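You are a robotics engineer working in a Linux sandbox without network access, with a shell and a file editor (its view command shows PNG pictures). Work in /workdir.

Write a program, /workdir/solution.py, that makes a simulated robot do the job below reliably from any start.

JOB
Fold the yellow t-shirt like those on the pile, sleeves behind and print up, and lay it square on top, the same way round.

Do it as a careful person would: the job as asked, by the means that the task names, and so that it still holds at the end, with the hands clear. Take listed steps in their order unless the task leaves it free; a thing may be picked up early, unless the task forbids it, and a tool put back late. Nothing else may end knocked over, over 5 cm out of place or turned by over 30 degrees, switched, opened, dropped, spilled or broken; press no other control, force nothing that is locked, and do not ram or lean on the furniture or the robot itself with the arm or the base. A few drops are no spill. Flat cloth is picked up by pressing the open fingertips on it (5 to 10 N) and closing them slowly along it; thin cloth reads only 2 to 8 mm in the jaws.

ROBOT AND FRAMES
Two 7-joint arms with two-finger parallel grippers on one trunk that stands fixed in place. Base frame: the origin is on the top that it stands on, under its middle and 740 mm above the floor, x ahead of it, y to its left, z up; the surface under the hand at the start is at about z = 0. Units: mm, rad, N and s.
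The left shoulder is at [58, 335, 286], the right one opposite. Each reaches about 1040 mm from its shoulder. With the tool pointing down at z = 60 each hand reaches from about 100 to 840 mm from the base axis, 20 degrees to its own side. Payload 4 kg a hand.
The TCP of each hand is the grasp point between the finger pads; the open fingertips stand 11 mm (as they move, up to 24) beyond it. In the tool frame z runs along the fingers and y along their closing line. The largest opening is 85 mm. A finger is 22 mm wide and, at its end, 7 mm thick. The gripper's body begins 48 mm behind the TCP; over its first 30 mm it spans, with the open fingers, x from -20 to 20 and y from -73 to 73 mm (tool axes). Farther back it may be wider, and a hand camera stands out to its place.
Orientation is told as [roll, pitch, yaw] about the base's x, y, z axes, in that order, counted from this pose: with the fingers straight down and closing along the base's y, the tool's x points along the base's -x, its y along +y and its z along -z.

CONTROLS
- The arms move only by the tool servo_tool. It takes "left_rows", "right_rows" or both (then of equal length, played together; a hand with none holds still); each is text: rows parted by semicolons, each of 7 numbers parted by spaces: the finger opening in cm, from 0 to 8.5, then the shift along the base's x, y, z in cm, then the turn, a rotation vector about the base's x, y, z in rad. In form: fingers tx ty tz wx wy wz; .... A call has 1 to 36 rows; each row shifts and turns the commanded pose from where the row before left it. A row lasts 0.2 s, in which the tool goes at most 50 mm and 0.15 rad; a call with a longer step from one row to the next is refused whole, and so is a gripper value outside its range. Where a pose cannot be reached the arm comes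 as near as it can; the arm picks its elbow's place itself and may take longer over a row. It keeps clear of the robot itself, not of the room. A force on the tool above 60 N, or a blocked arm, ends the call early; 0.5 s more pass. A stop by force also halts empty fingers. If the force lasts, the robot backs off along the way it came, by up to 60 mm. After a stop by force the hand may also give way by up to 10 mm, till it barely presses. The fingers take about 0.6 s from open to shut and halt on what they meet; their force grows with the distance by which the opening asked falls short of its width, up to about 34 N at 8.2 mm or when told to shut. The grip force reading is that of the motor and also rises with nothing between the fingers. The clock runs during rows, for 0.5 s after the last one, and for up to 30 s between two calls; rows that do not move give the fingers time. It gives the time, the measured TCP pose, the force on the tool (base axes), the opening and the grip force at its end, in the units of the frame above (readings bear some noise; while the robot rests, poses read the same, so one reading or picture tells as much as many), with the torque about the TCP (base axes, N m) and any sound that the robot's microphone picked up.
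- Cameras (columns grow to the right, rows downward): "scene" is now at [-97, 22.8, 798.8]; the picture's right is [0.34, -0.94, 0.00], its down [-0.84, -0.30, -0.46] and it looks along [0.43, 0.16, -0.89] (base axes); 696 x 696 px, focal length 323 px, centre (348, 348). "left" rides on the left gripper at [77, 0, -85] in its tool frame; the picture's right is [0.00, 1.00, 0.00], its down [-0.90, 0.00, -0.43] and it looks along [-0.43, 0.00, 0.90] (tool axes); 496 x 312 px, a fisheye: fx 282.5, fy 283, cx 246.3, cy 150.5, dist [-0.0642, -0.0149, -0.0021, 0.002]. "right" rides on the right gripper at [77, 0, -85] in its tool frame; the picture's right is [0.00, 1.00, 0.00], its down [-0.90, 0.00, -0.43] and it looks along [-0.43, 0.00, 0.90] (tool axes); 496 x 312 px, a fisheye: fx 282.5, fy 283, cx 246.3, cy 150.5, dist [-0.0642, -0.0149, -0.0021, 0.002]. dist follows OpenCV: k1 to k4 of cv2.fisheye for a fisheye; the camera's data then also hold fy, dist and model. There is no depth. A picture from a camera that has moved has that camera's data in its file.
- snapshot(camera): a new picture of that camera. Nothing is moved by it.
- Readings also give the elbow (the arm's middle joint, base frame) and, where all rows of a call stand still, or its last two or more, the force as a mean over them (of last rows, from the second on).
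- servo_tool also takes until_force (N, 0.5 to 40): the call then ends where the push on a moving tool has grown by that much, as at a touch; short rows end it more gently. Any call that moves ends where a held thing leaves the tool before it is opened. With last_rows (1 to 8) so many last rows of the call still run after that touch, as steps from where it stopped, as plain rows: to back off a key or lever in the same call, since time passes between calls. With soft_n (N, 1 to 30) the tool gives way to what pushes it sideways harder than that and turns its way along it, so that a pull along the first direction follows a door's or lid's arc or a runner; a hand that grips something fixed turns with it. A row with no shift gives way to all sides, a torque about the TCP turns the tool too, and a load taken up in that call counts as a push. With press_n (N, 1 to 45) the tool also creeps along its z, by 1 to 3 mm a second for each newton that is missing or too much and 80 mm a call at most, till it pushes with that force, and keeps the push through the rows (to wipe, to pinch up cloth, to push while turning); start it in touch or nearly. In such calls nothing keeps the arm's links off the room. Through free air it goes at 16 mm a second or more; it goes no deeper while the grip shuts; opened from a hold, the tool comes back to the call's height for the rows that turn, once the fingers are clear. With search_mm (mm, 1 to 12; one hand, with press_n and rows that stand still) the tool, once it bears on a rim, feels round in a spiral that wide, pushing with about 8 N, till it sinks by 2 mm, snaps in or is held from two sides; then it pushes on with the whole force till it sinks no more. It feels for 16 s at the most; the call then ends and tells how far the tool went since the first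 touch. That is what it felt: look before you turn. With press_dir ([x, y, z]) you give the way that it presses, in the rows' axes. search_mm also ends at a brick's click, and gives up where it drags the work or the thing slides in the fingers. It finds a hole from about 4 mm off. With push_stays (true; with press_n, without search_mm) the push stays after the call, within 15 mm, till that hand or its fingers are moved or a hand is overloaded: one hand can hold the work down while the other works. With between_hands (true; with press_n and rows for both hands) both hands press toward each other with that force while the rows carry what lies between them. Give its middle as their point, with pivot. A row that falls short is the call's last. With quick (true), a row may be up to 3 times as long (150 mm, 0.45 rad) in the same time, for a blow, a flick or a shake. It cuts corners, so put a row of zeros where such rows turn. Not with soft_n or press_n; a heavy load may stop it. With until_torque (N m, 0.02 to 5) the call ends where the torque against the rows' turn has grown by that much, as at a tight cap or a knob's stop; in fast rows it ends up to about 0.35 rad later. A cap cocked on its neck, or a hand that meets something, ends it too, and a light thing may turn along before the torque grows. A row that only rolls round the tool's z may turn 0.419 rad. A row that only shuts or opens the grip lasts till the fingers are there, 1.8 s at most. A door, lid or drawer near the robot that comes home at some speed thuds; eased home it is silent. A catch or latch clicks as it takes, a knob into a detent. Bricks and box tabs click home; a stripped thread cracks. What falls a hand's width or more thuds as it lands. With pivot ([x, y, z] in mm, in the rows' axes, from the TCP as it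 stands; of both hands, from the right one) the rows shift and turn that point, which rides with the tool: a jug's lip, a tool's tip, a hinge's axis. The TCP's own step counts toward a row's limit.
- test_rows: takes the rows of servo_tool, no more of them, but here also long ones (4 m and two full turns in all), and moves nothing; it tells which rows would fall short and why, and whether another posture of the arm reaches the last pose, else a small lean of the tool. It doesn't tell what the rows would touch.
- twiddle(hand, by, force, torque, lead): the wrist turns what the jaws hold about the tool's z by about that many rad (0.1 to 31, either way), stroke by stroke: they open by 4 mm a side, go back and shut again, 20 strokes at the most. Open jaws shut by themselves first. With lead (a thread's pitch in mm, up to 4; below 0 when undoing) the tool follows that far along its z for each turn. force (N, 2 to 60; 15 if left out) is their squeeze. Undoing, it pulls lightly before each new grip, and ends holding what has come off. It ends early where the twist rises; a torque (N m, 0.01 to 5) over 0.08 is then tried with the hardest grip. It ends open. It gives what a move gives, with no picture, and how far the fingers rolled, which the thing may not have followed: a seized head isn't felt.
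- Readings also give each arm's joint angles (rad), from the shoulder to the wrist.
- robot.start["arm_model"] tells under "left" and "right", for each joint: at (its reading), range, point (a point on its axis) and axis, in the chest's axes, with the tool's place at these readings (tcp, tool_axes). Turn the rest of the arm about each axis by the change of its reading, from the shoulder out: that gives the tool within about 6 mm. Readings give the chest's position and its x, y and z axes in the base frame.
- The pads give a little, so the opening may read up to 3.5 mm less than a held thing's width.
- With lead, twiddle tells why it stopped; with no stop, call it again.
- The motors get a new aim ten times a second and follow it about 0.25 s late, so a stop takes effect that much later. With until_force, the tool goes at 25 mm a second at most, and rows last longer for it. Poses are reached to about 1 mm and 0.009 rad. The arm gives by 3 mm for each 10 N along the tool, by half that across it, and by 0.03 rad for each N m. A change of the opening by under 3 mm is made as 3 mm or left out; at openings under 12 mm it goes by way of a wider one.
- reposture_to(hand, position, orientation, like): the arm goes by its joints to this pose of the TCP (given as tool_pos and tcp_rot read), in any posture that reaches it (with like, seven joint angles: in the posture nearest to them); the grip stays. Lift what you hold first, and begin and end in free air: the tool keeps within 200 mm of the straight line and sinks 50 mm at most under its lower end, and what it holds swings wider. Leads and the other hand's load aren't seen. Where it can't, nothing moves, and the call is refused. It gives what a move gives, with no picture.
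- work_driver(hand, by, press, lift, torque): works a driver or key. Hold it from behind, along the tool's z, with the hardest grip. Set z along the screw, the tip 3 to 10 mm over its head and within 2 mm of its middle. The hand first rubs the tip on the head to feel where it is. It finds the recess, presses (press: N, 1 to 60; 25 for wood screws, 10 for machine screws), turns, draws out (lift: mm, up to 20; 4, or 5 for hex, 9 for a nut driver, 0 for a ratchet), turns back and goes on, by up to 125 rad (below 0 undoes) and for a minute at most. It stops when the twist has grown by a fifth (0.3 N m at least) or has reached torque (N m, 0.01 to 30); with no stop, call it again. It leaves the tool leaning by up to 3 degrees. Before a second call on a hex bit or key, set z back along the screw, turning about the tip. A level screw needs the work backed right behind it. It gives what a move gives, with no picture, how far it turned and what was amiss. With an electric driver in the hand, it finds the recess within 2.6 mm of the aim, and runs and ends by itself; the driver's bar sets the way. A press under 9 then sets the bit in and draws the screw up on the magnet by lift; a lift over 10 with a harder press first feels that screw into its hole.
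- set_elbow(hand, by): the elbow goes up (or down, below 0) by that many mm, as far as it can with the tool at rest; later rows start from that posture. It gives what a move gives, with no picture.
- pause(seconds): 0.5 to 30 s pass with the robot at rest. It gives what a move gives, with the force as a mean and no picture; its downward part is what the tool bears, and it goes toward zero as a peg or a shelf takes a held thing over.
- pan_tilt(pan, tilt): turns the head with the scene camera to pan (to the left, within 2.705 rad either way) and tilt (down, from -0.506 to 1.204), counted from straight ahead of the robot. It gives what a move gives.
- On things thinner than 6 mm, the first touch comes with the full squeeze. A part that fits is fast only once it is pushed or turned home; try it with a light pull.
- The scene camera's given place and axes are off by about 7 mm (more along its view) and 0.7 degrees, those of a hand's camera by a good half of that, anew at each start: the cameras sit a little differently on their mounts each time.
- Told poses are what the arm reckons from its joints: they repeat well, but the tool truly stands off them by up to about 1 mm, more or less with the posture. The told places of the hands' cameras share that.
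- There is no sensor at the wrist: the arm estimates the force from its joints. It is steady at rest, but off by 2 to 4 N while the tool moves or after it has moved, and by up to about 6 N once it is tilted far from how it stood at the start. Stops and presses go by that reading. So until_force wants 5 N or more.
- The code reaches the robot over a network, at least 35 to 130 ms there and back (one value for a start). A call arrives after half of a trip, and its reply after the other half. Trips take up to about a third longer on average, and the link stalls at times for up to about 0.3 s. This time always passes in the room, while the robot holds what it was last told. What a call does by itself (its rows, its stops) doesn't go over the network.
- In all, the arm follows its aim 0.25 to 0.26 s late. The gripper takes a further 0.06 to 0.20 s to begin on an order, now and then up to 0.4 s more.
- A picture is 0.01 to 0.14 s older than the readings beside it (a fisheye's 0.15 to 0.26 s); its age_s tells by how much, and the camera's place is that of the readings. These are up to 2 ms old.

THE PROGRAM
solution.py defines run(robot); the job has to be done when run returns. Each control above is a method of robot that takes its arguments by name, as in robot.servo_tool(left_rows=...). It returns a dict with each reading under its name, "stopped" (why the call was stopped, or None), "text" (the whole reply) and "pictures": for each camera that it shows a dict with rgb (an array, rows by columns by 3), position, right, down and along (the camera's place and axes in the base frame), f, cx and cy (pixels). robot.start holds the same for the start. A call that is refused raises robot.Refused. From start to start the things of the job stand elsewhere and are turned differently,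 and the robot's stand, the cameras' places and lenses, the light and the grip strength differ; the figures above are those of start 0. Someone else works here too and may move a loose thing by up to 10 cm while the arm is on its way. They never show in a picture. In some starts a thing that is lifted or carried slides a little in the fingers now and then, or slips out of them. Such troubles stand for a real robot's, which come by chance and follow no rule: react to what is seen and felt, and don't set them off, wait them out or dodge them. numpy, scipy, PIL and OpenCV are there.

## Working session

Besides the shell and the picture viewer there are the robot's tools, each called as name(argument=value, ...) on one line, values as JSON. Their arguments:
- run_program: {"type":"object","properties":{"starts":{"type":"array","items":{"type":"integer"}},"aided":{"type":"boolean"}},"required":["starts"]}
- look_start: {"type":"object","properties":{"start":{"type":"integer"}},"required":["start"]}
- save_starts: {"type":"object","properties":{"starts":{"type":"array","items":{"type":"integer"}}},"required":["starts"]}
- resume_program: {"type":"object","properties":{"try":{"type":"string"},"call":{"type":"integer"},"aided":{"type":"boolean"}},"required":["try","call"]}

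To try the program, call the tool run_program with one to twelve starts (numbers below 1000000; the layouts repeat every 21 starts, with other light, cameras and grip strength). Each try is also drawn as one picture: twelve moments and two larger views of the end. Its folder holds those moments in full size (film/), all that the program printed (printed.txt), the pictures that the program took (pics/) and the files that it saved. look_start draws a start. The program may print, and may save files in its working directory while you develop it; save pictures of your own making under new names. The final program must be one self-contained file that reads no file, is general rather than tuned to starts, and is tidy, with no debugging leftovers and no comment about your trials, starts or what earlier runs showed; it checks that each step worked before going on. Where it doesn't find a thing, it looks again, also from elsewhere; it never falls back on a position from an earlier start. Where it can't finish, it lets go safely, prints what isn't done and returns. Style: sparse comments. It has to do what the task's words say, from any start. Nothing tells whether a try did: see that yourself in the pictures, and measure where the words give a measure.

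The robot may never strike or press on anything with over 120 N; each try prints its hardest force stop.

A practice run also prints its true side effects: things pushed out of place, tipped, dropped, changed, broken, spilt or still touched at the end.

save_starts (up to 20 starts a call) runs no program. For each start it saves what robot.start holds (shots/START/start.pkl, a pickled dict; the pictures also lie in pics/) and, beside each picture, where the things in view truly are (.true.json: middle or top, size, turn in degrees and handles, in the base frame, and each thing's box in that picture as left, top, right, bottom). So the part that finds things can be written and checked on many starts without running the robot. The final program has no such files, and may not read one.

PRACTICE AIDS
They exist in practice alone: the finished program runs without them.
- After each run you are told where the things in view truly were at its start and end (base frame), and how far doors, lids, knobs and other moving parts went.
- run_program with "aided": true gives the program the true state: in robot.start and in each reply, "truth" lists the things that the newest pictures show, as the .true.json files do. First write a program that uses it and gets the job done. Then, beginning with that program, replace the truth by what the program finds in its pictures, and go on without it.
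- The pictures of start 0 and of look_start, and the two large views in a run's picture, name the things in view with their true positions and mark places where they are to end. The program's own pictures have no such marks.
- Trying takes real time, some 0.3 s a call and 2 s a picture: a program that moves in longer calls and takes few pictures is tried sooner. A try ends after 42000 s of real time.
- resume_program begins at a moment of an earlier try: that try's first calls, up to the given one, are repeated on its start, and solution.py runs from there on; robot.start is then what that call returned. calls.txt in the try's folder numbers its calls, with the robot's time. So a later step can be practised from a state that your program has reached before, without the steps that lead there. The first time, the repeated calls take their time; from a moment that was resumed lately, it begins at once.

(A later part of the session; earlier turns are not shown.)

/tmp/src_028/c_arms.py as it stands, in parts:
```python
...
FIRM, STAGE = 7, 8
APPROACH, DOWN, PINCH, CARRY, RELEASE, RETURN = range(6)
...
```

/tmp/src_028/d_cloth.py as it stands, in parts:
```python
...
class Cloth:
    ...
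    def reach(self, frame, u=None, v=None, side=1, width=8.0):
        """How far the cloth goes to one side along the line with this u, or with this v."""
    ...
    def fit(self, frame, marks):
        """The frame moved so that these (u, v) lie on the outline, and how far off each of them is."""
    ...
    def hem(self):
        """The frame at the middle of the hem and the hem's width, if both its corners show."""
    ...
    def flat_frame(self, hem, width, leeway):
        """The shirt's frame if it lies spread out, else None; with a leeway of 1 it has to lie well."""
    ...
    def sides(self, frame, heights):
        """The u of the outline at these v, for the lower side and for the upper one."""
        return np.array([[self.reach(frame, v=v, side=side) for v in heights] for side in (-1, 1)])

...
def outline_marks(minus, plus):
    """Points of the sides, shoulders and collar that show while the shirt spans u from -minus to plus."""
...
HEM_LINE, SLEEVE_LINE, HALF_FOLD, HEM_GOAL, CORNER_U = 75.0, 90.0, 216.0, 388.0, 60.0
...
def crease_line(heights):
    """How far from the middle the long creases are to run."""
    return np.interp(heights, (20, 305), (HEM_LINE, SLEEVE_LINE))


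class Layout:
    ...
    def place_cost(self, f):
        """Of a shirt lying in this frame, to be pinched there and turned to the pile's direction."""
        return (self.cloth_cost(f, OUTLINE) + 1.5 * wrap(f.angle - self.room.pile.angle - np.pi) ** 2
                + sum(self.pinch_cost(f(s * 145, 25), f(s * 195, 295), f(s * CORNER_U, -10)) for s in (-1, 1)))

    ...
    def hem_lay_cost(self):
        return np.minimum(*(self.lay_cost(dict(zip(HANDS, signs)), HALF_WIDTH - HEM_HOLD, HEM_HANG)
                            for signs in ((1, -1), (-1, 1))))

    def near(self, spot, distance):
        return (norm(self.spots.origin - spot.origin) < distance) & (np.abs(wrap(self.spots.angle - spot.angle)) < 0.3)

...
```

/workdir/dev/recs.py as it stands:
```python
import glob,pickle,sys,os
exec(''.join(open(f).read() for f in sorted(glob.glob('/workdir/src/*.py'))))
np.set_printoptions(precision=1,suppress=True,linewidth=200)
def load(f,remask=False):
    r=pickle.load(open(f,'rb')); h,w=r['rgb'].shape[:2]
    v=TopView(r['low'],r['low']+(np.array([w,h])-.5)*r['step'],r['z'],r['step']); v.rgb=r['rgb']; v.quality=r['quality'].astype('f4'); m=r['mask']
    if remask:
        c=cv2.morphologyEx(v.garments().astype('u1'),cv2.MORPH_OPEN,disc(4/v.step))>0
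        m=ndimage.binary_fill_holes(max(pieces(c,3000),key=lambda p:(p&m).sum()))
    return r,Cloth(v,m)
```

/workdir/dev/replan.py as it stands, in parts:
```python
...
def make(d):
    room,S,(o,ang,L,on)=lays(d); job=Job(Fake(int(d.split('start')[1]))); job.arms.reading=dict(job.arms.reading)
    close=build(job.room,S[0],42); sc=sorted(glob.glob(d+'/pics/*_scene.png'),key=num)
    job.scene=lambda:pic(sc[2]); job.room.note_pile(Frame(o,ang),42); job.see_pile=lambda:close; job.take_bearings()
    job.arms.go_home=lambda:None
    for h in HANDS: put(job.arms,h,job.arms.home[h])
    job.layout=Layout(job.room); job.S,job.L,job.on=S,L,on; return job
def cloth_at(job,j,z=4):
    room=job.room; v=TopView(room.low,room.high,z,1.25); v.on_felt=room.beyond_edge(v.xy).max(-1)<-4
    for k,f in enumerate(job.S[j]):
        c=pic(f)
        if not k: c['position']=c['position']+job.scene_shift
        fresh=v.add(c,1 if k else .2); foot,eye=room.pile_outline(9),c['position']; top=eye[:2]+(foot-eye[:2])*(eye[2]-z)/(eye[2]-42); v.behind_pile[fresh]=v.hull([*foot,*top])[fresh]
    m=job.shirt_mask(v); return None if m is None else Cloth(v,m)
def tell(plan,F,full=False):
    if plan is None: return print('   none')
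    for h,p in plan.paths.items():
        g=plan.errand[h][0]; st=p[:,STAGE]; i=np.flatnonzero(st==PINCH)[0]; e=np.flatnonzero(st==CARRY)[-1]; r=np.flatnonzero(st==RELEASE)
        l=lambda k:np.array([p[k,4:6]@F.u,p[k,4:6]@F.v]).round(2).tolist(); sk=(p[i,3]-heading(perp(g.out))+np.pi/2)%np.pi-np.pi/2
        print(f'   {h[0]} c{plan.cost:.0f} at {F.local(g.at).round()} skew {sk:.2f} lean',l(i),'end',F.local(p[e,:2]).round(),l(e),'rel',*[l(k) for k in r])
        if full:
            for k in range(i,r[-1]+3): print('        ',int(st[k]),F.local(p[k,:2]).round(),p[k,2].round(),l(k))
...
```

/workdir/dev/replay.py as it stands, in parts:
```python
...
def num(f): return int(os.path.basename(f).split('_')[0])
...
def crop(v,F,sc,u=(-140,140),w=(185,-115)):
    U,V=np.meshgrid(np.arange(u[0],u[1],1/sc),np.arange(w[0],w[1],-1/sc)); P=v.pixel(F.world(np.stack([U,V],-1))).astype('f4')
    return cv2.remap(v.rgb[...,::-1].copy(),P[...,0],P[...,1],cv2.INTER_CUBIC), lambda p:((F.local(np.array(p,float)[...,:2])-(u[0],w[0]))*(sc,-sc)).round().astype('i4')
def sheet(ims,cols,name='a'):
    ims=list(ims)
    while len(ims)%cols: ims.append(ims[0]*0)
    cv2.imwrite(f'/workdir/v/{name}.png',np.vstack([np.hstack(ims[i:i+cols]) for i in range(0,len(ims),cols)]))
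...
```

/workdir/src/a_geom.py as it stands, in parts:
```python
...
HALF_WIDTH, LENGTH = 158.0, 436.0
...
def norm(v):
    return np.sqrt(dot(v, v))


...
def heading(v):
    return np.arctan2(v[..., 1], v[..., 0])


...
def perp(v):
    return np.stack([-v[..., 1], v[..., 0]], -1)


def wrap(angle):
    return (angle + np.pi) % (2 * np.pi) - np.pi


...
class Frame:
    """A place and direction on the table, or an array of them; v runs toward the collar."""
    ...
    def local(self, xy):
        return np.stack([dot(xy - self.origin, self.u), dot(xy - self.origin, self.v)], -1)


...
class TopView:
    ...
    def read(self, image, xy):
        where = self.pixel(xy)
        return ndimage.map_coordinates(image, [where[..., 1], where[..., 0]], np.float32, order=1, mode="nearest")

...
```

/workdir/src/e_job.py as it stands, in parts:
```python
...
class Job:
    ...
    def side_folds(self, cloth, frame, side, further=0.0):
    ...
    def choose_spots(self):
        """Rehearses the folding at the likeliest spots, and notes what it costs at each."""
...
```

```bash
cd /workdir && cat > /tmp/r3.py <<'EOF'
import sys
__name__='x'
exec(open('/workdir/dev/replan.py').read())
_cp=choose_plan; info=[]
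def choose_plan(*a,**k):
    p=_cp(*a,**k)
    info.append('x' if p is None else f"{p.cost:.0f}({max(norm(q[q[:,STAGE]==PINCH][0,4:6]) for q in p.paths.values()):.1f})"); return p
_r=Job.rehearse
def reh(s,c,f,lim):
    info.clear(); r=_r(s,c,f,lim+25); print('  ',f.origin.round(),round(np.degrees(wrap(f.angle))),f'{r:.0f} place {s.layout.place_cost(f):.0f}',*info,'lay',s.layout.hem_lay_cost()[s.layout.near(Frame(f(0,20),f.angle),3)].min().round(),flush=True); return r
Job.rehearse=reh
for n in sys.argv[1:]:
    print(n); job=make(f'/workdir/runs/028_start{n}'); job.choose_spots()
EOF
export OMP_NUM_THREADS=1 OPENBLAS_NUM_THREADS=1; (python3 /tmp/r3.py 1003 > /tmp/o1 2>&1 &  python3 /tmp/r3.py 1010 1011 > /tmp/o2 2>&1; wait); cat /tmp/o1 /tmp/o2; python3 /tmp/r2.py 028_start1010 028_start1011
```

```text
1003
   [377. 385.] -105 49 place 4 22(1.1) 22(0.5) 1(0.4) 0(0.1) lay 4.0
   [292. 446.] -90 67 place 4 29(1.0) 32(0.6) 2(0.6) 1(0.1) lay 6.0
   [397. 485.] -105 60 place 3 22(0.8) 27(0.5) 6(0.2) 2(0.3) lay 5.0
   [466. 320.] -135 67 place 14 19(0.4) 18(0.5) 11(0.3) 4(0.3) lay 4.0
   [466. -28.] 135 49 place 15 5(0.4) 20(0.4) 3(0.3) 6(0.5) lay 5.0
   [312. 546.] -90 inf place 5 37(0.7) x lay 7.0
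   [147. 485.] -75 inf place 18 x lay 7.0
   [509.  76.] 150 49 place 14 7(0.7) 23(0.3) 3(0.2) 2(0.2) lay 17.0
   [397.   7.] 105 41 place 7 5(0.1) 20(0.4) 4(0.3) 5(0.5) lay 6.0
   [207. 565.] -75 inf place 11 41(1.0) x lay 8.0
   [267. -13.] 75 58 place 15 7(0.1) 23(0.4) 4(0.3) 9(0.6) lay 4.0
   [409. 396.] -150 inf place 17 x lay 3.0
   [531. 181.] 165 44 place 7 12(0.8) 17(0.3) 5(0.5) 3(0.2) lay 36.0
   [417. 585.] -105 inf place 14 33(1.0) 33(1.2) x lay 20.0
1010
   [402. 471.] -105 45 place 3 24(0.7) 12(0.3) 6(0.2) 0(0.0) lay 5.0
   [296. 492.] -90 83 place 3 29(0.7) 47(0.2) 3(0.4) 1(0.0) lay 6.0
   [486. 409.] -120 59 place 20 25(0.9) 3(0.4) 4(0.6) 6(0.2) lay 5.0
   [131. 471.] -75 inf place 12 x lay 7.0
   [534.  82.] 150 33 place 13 7(0.3) 9(0.3) 3(0.4) 1(0.1) lay 8.0
   [576. 207.] 165 42 place 7 13(0.8) 10(0.3) 9(0.9) 3(0.2) lay 12.0
   [486. 529.] -120 inf place 8 32(1.0) 25(0.6) x lay 12.0
   [356. 572.] -90 inf place 2 39(0.8) x lay 10.0
   [577. 332.] -180 30 place 4 7(0.6) 9(0.3) 9(0.9) 2(0.2) lay 18.0
   [211. 551.] -75 inf place 12 42(1.0) x lay 7.0
   [534. 342.] -150 59 place 24 21(0.6) 9(0.4) 5(0.6) 1(0.1) lay 15.0
   [556. 437.] -165 inf place 1 12(0.7) x lay 32.0
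   [414. 402.] -150 inf place 17 x lay 3.0
   [491. 178.] 135 34 place 8 5(0.2) 11(0.3) 9(0.6) 2(0.5) lay 13.0
1011
   [232. 121.] -75 29 place 1 4(0.2) 13(0.2) 10(0.5) 1(0.1) lay 3.0
   [148. 199.] -60 inf place 5 55(0.6) x lay 3.0
   [120.  12.] -30 57 place 17 20(0.3) 16(0.3) 1(0.2) 4(0.1) lay 4.0
   [ 128. -255.] 60 63 place 15 16(0.6) 23(0.6) 3(0.4) 6(0.2) lay 3.0
   [ 120. -228.] 30 55 place 11 8(0.7) 25(0.5) 6(0.4) 5(0.4) lay 3.0
   [203.  76.] -45 51 place 25 3(0.2) 14(0.2) 1(0.3) 8(0.7) lay 3.0
   [408. 119.] -120 inf place 15 x lay 5.0
   [303. 141.] -105 34 place 3 9(0.4) 14(0.2) 7(0.1) 1(0.2) lay 13.0
   [ 388. -255.] 120 63 place 18 13(0.3) 27(0.2) 4(0.4) 2(0.3) lay 5.0
   [ 60. -68.] -30 inf place 39 x lay 4.0
   [ 537. -143.] 165 32 place 8 4(0.4) 11(0.4) 5(0.4) 4(0.6) lay 5.0
   [ 78. -78.] 0 inf place 20 32(0.6) 14(0.3) x lay 4.0
   [ 48. 179.] -60 inf place 35 21(0.5) x lay 15.0
   [238. 222.] -90 inf place 24 x lay 10.0
```

View /workdir/v/a.png

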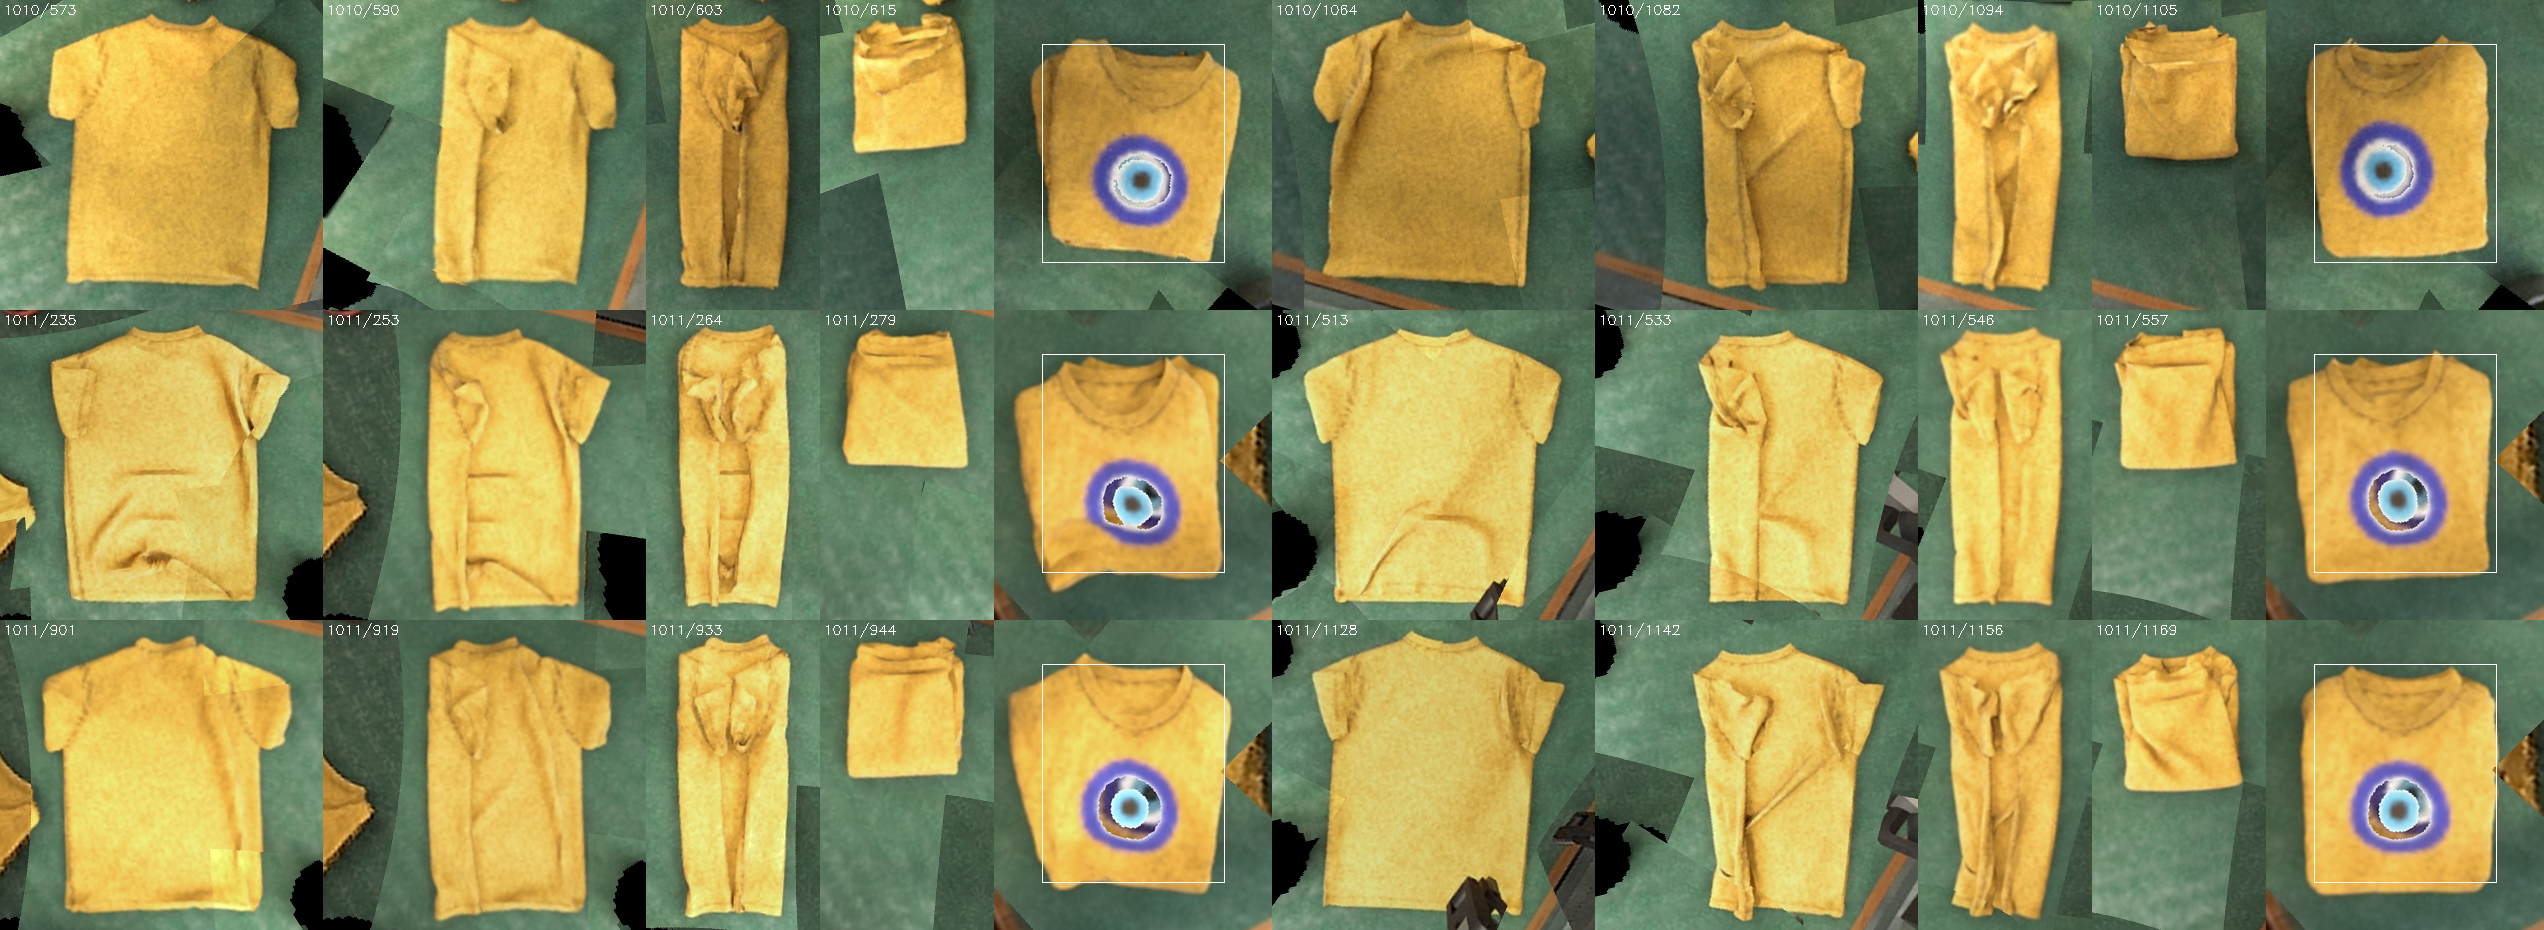

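```bash
cd /workdir && cat > /tmp/r4.py <<'EOF'
import sys
__name__='x'
exec(open('/workdir/dev/replan.py').read())
ims=[]
for n in sys.argv[2:]:
    d=glob.glob(f'/workdir/runs/*_start{n}')[-1]; job=make(d); S=job.S; allsc={num(f) for f in glob.glob(d+'/pics/*_scene.png')}
    for j in range(1,len(S)-1):
        # a survey that follows watch_pile has two scene pictures in a row
        if num(S[j][0])-1 in allsc and num(S[j+1][0])-1 not in allsc and not job.on[j]:
            c=cloth_at(job,j); h=c.hem(); F=h and c.flat_frame(*h,3)
            if not F: print(n,num(S[j][0]),'no frame'); continue
            c1=cloth_at(job,j+1); G,_=c1.fit(F,outline_marks(SLEEVE_LINE,HALF_WIDTH)); hs=np.arange(40,390,40)
            m=-c1.sides(G,hs)[0]-crease_line(hs); bad=np.sort(np.abs(m))[-2]>17
            print(n,num(S[j][0]),F.origin.round(),round(np.degrees(F.angle)),'BAD' if bad else 'ok ',m.round().astype(int),'sleeve',round(-c.reach(F,v=305,side=-1)))
            if bad:
                tell(choose_plan(job.arms,job.side_folds(c,F,-1),5),F)
                row=[]
                for k,x in((j,c),(j+1,c1)):
                    im,px=crop(x.view,F,.6,(-260,260),(470,-40)); cv2.putText(im,f"{n}/{num(S[k][0])}",(3,14),0,.45,(255,255,255),1); row.append(im)
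                ims.append(np.hstack(row))
sheet(ims,3,sys.argv[1])
EOF
export OMP_NUM_THREADS=1 OPENBLAS_NUM_THREADS=1; (python3 /tmp/r4.py b 1004 1005 1008 1000 > /tmp/o1 2>&1 &  python3 /tmp/r4.py c 1010 1011 1003 > /tmp/o2 2>&1; wait); cat /tmp/o1 /tmp/o2 | sed 's/ rel .*//'; python3 -c "
import cv2,numpy as np
cv2.imwrite('v/a.png',np.vstack([cv2.imread('v/b.png'),cv2.imread('v/c.png')]))"
```

```text
1004 139 [ 153. -201.] 60 ok  [11 11 11 10  9  5  0 -1  5] sleeve 190
1004 461 [ 233. -267.] 73 BAD [11 10 11  7  6  4 15 31 36] sleeve 174
   r c3 at [-141.   24.] skew 0.00 lean [0.0, -0.12] end [-9. 21.] [-0.11, -0.36]
   l c3 at [-146.  305.] skew 0.00 lean [0.0, 0.0] end [-26. 296.] [-0.12, 0.04]
1004 636 [136. -61.] -44 ok  [ -4  -2  -1  -5  -5  -5  -7  -9 -10] sleeve 212
1005 187 [350. 179.] -105 BAD [  6   7   4  -1  -6  -9 -17 -23 -27] sleeve 242
   r c19 at [-214.  305.] skew 1.57 lean [-0.67, -0.0] end [ 15. 296.] [-0.24, 0.06]
   l c19 at [-130.   15.] skew 0.00 lean [0.0, -0.39] end [-20.   6.] [-0.15, -0.09]
1005 352 [236. 200.] -73 ok  [ 0  0  1  2  1  2 -3 -5 -8] sleeve 190
1008 194 [ 152. -219.] 62 ok  [16 16 14 12 13 11  9  8  7] sleeve 220
1008 349 [157. 225.] -65 BAD [-15 -18 -15 -16 -18 -17 -19 -18 -10] sleeve 194
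   r c9 at [-166.  305.] skew -0.35 lean [-0.09, 0.23] end [-14. 303.] [-0.17, 0.06]
   l c9 at [-139.   12.] skew 0.75 lean [-0.38, -0.41] end [-17.   6.] [-0.45, -0.21]
1008 488 [ 145. -222.] 57 ok  [10 11 12 11  8  8  6  6  5] sleeve 193
1008 722 [164. 188.] -59 BAD [-22 -22 -14 -12 -11 -10  -8  -6  -2] sleeve 210
   r c11 at [-182.  305.] skew -0.35 lean [-0.13, 0.35] end [ -5. 304.] [-0.17, 0.04]
   l c11 at [-124.    9.] skew 0.75 lean [-0.27, -0.29] end [-32.   3.] [-0.26, -0.3]
1008 843 [106. -54.] -30 ok  [-3 -1 -1 -1 -1 -1 -1 -1  1] sleeve 207
1000 130 [521.  64.] 151 ok  [ -8 -13 -11 -10 -10 -13 -13 -13 -11] sleeve 200
1000 281 [524.  72.] 150 ok  [ -2   1  -1  -4  -5  -7 -11 -11 -11] sleeve 196
1000 648 [532.  57.] 153 ok  [ -5  -9  -5  -5  -7  -9 -11 -12 -11] sleeve 202
1000 838 [432.  -4.] 99 ok  [-2 -2 -2 -1  1 -2 -5 -5  1] sleeve 196
1000 1022 [516.  68.] 153 ok  [ -7  -5  -4  -4  -5  -8 -10 -11 -12] sleeve 195
1000 1212 [523.  69.] 153 ok  [-11 -14 -10 -10  -7  -9 -11 -11 -11] sleeve 192
1000 1421 [537.  63.] 148 ok  [-10 -11 -14 -12 -11 -12 -15 -15 -15] sleeve 172
1010 168 [488. 181.] 137 BAD [-39 -39 -32 -26 -22 -17 -15 -12  -8] sleeve 204
   r c10 at [-130.   25.] skew 0.75 lean [-0.43, -0.46] end [-26.  18.] [-0.26, -0.1]
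   l c10 at [-176.  305.] skew 0.00 lean [-0.0, 0.09] end [ -7. 299.] [0.08, 0.27]
Traceback (most recent call last):
  File "/tmp/r4.py", line 13, in <module>
    m=-c1.sides(G,hs)[0]-crease_line(hs); bad=np.sort(np.abs(m))[-2]>17
       ~~~~~~~~^^^^^^
  File "<string>", line 1159, in sides
  File "<string>", line 1102, in reach
x.Setback: the shirt is not where it should be[ WARN:0@0.029] global loadsave.cpp:275 findDecoder imread_('v/c.png'): can't open/read file: check file path/integrity
Traceback (most recent call last):
  File "<string>", line 3, in <module>
    cv2.imwrite('v/a.png',np.vstack([cv2.imread('v/b.png'),cv2.imread('v/c.png')]))
                          ~~~~~~~~~^^^^^^^^^^^^^^^^^^^^^^^^^^^^^^^^^^^^^^^^^^^^^^^
ValueError: all the input arrays must have same number of dimensions, but the array at index 0 has 3 dimension(s) and the array at index 1 has 2 dimension(s)
```

View /workdir/v/a.png

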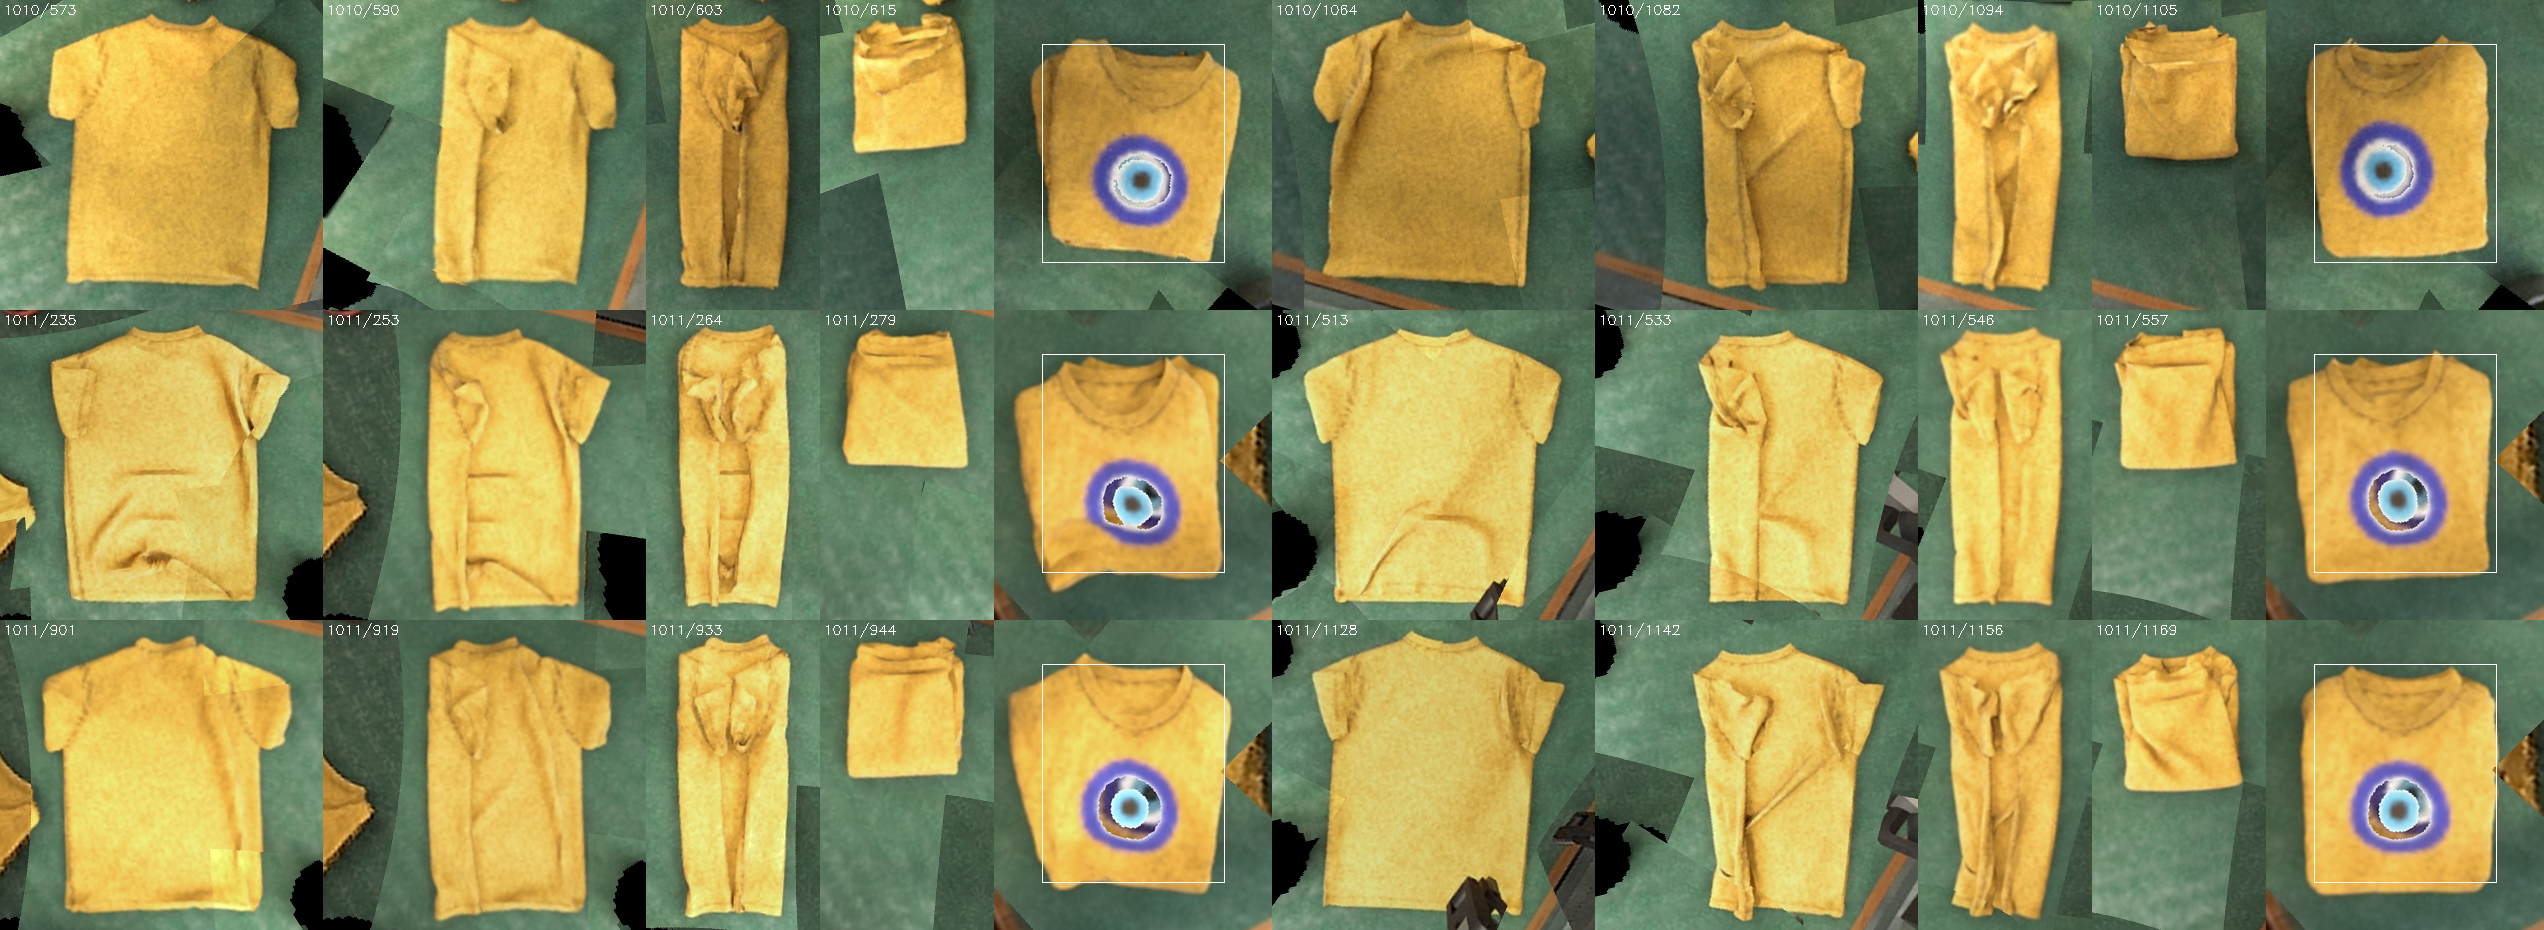

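```bash
cd /workdir && cat > /tmp/r5.py <<'EOF'
import sys
__name__='x'
exec(open('/workdir/dev/replan.py').read())
ims=[]; D=[]
def feats(plan,F,side,m,tag,c):
    if plan is None: return
    for h,p in plan.paths.items():
        g=plan.errand[h][0]; st=p[:,STAGE]; i=np.flatnonzero(st==PINCH)[0]; e=np.flatnonzero(st==CARRY)[-1]; sk=(p[i,3]-heading(perp(g.out))+np.pi/2)%np.pi-np.pi/2
        u,v=F.local(g.at); hem=v<150; L=lambda k:[-side*p[k,4:6]@F.u,p[k,4:6]@F.v]
        D.append((tag,side,hem,-side*sk,*L(i),*L(e),abs(u)+28,m[:2].mean() if hem else m[6:8].mean()))
for n in sys.argv[2:]:
    d=glob.glob(f'/workdir/runs/*_start{n}')[-1]; job=make(d); S=job.S; allsc={num(f) for f in glob.glob(d+'/pics/*_scene.png')}
    for j in range(1,len(S)-2):
      try:
        if num(S[j][0])-1 in allsc and num(S[j+1][0])-1 not in allsc and not job.on[j]:
            c=cloth_at(job,j); h=c.hem(); F=h and c.flat_frame(*h,3)
            if not F: continue
            c1=cloth_at(job,j+1); G,_=c1.fit(F,outline_marks(SLEEVE_LINE,HALF_WIDTH)); hs=np.arange(40,390,40); tag=f'{n}/{num(S[j][0])}'
            m=-c1.sides(G,hs)[0]-crease_line(hs); bad=np.sort(np.abs(m))[-2]>17
            feats(choose_plan(job.arms,job.side_folds(c,F,-1),5),F,-1,m,tag,c)
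            if bad:
                row=[]
                for k,x in((j,c),(j+1,c1)):
                    im,px=crop(x.view,F,.5,(-260,260),(470,-40)); cv2.putText(im,f"{n}/{num(S[k][0])}",(3,14),0,.45,(255,255,255),1); row.append(im)
                ims.append(np.hstack(row))
            else:
                c2=cloth_at(job,j+2); lo,hi=c2.sides(G,hs); m2=hi-lo-2*crease_line(hs)-m
                feats(choose_plan(job.arms,job.side_folds(c1,G,1),5),G,1,m2,tag,c1)
      except Setback as e: print(n,j,e)
pickle.dump((D,ims),open(f'/tmp/sf_{sys.argv[1]}.pk','wb'))
EOF
export OMP_NUM_THREADS=1 OPENBLAS_NUM_THREADS=1; (python3 /tmp/r5.py b 1000 1001 1002 1004 1005 1006 1007 1008 > /tmp/o1 2>&1 &  python3 /tmp/r5.py c 1009 1010 1011 1003 > /tmp/o2 2>&1; wait); cat /tmp/o1 /tmp/o2; cat > /tmp/r6.py <<'EOF'
__name__='x'
exec(open('/workdir/dev/replay.py').read())
D,ims=[sum(x,[]) for x in zip(*[pickle.load(open(f'/tmp/sf_{k}.pk','rb')) for k in 'bc'])]
sheet(ims,3)
for hem in(True,False):
    print('hem' if hem else 'sleeve','tag side skew leanIn leanV endIn endV u miss')
    R=sorted([d for d in D if d[2]==hem],key=lambda d:d[3])
    for side in(-1,1):
        z=np.array([d[-1] for d in R if abs(d[3])<.1 and d[1]==side]); print(' unskewed side',side,np.sort(z).round())
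    for d in R:
        if abs(d[3])>.1 or abs(d[-1])>14: print('  ',d[0],d[1],*[f'{x:5.2f}' for x in d[3:-2]],round(d[-2]),round(d[-1]))
    X=np.array([[1,d[1],abs(d[3]),*d[4:8],d[8]-(160 if hem else 200)] for d in R]); y=np.array([d[-1] for d in R]); w=optimize.least_squares(lambda w:X@w-y,np.zeros(8),loss='soft_l1',f_scale=4).x; print(' fit',w.round(2),np.median(np.abs(X@w-y)),np.median(np.abs(y-np.median(y))))
EOF
python3 /tmp/r6.py
```

```text
1010 19 the shirt is not where it should be
hem tag side skew leanIn leanV endIn endV u miss
 unskewed side -1 [-9. -7. -2. -2. -0.  1.  2.  3.  5.  5.  6.  7.  7.  9.  9. 10. 11. 11. 11. 13. 16. 18. 19. 85.]
 unskewed side 1 [-3.  4.  7.  8.  9.  9. 10. 10. 11. 12. 12. 13. 13. 14. 16. 16. 17. 17. 17. 17. 18. 18.]
   1000/281 1 -0.35  0.00  0.00 -0.11 -0.06 159 11
   1004/636 -1 -0.35 -0.08  0.21 -0.18  0.17 159 -3
   1000/130 1 -0.00 -0.00 -0.06 -0.11 -0.06 154 18
   1000/648 1 -0.00  0.00  0.00 -0.11 -0.06 152 18
   1000/1212 1 -0.00  0.00  0.00 -0.11 -0.06 157 16
   1001/180 1 -0.00 -0.00  0.08 -0.09  0.08 156 17
   1002/344 1 -0.00  0.00  0.00 -0.12 -0.04 153 17
   1006/154 -1  0.00 -0.00 -0.12 -0.13 -0.12 156 85
   1008/194 -1  0.00 -0.00 -0.28 -0.07 -0.39 162 16
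   1011/399 -1  0.00  0.00 -0.45 -0.18 -0.41 159 18
   1011/747 -1  0.00  0.00 -0.39 -0.26 -0.30 163 19
   1003/180 1 -0.00  0.00  0.00 -0.12 -0.03 157 17
   1003/436 1 -0.00  0.00  0.00 -0.12 -0.04 158 14
   1003/703 1 -0.00 -0.00 -0.16 -0.12 -0.04 152 16
   1003/1310 1 -0.00  0.00 -0.28 -0.12 -0.04 157 17
   1000/838 1  0.35  0.00  0.00 -0.12  0.02 159 9
   1008/194 1  0.35 -0.15 -0.42 -0.20 -0.40 157 -5
   1011/235 1  0.35 -0.04 -0.11 -0.13 -0.21 157 0
   1000/130 -1  0.35 -0.08 -0.23 -0.17 -0.05 166 -11
   1000/281 -1  0.35 -0.08 -0.23 -0.17 -0.04 161 -1
   1000/1022 -1  0.35 -0.04 -0.12 -0.17 -0.05 157 -6
   1000/1212 -1  0.35 -0.09 -0.23 -0.17 -0.05 161 -12
   1000/1421 -1  0.35 -0.08 -0.23 -0.17 -0.04 161 -10
   1009/308 -1  0.35 -0.17 -0.46 -0.17 -0.05 169 -4
   1003/1498 -1  0.35 -0.04 -0.12 -0.17 -0.05 147 -7
   1004/139 1  0.75 -0.35 -0.38 -0.26 -0.29 158 -19
   1008/349 -1  0.75 -0.38 -0.41 -0.45 -0.21 167 -17
   1008/488 1  0.75 -0.35 -0.38 -0.34 -0.39 155 -11
   1008/722 -1  0.75 -0.27 -0.29 -0.26 -0.30 152 -22
   1010/168 -1  0.75 -0.43 -0.46 -0.26 -0.10 158 -39
   1010/906 -1  0.75 -0.38 -0.41 -0.32 -0.32 164 -23
   1010/1064 -1  0.75 -0.46 -0.49 -0.39 -0.55 165 -3
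   1011/1110 -1  0.75 -0.46 -0.49 -0.24 -0.08 162 88
 fit [  7.9   3.8 -28.9  25.7   1.8 -16.3  -5.9   0.3] 3.960912397534857 7.924051746903142
sleeve tag side skew leanIn leanV endIn endV u miss
 unskewed side -1 [-15. -13. -13. -12. -11. -11. -10.  -8.  -8.  -8.  -5.  -5.  -5.  -4.  -4.  -3.  -2.  -2.  -2.  -1.  -1.   0.   1.   1.   1.   1.   3.   6.   9.  14.  23. 117.]
 unskewed side 1 [-8. -8. -7. -6. -5. -2. -2. -1. -1. -1. -0.  1.  3.  5.  5.  5.  5.  5.  6.  7.  8.  9. 10. 12. 13. 16.]
   1002/344 -1 -0.75  0.00  0.00 -0.12  0.03 200 -14
   1008/349 -1 -0.35 -0.09  0.23 -0.17  0.06 194 -19
   1008/722 -1 -0.35 -0.13  0.35 -0.17  0.04 210 -7
   1011/1110 -1 -0.35 -0.17  0.47 -0.16  0.08 193 100
   1000/1421 -1  0.00  0.00  0.00 -0.11  0.07 172 -15
   1004/461 -1  0.00  0.00  0.00 -0.12  0.04 174 23
   1006/154 -1  0.00  0.00  0.12 -0.12  0.00 206 117
   1003/436 1 -0.00  0.00  0.00 -0.12 -0.04 205 16
   1000/648 1  0.35  0.03  0.08 -0.06  0.11 191 1
   1008/194 1  0.35 -0.31 -0.84 -0.22 -0.12 214 -19
   1003/1310 -1  0.75 -0.11 -0.12 -0.12  0.03 230 -14
   1005/187 -1  1.57 -0.67 -0.00 -0.24  0.06 242 -20
 fit [  4.4   2.1 -13.6  -6.3  11.1  26.3 -40.9   0. ] 3.618201399610836 6.620026068290695
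```

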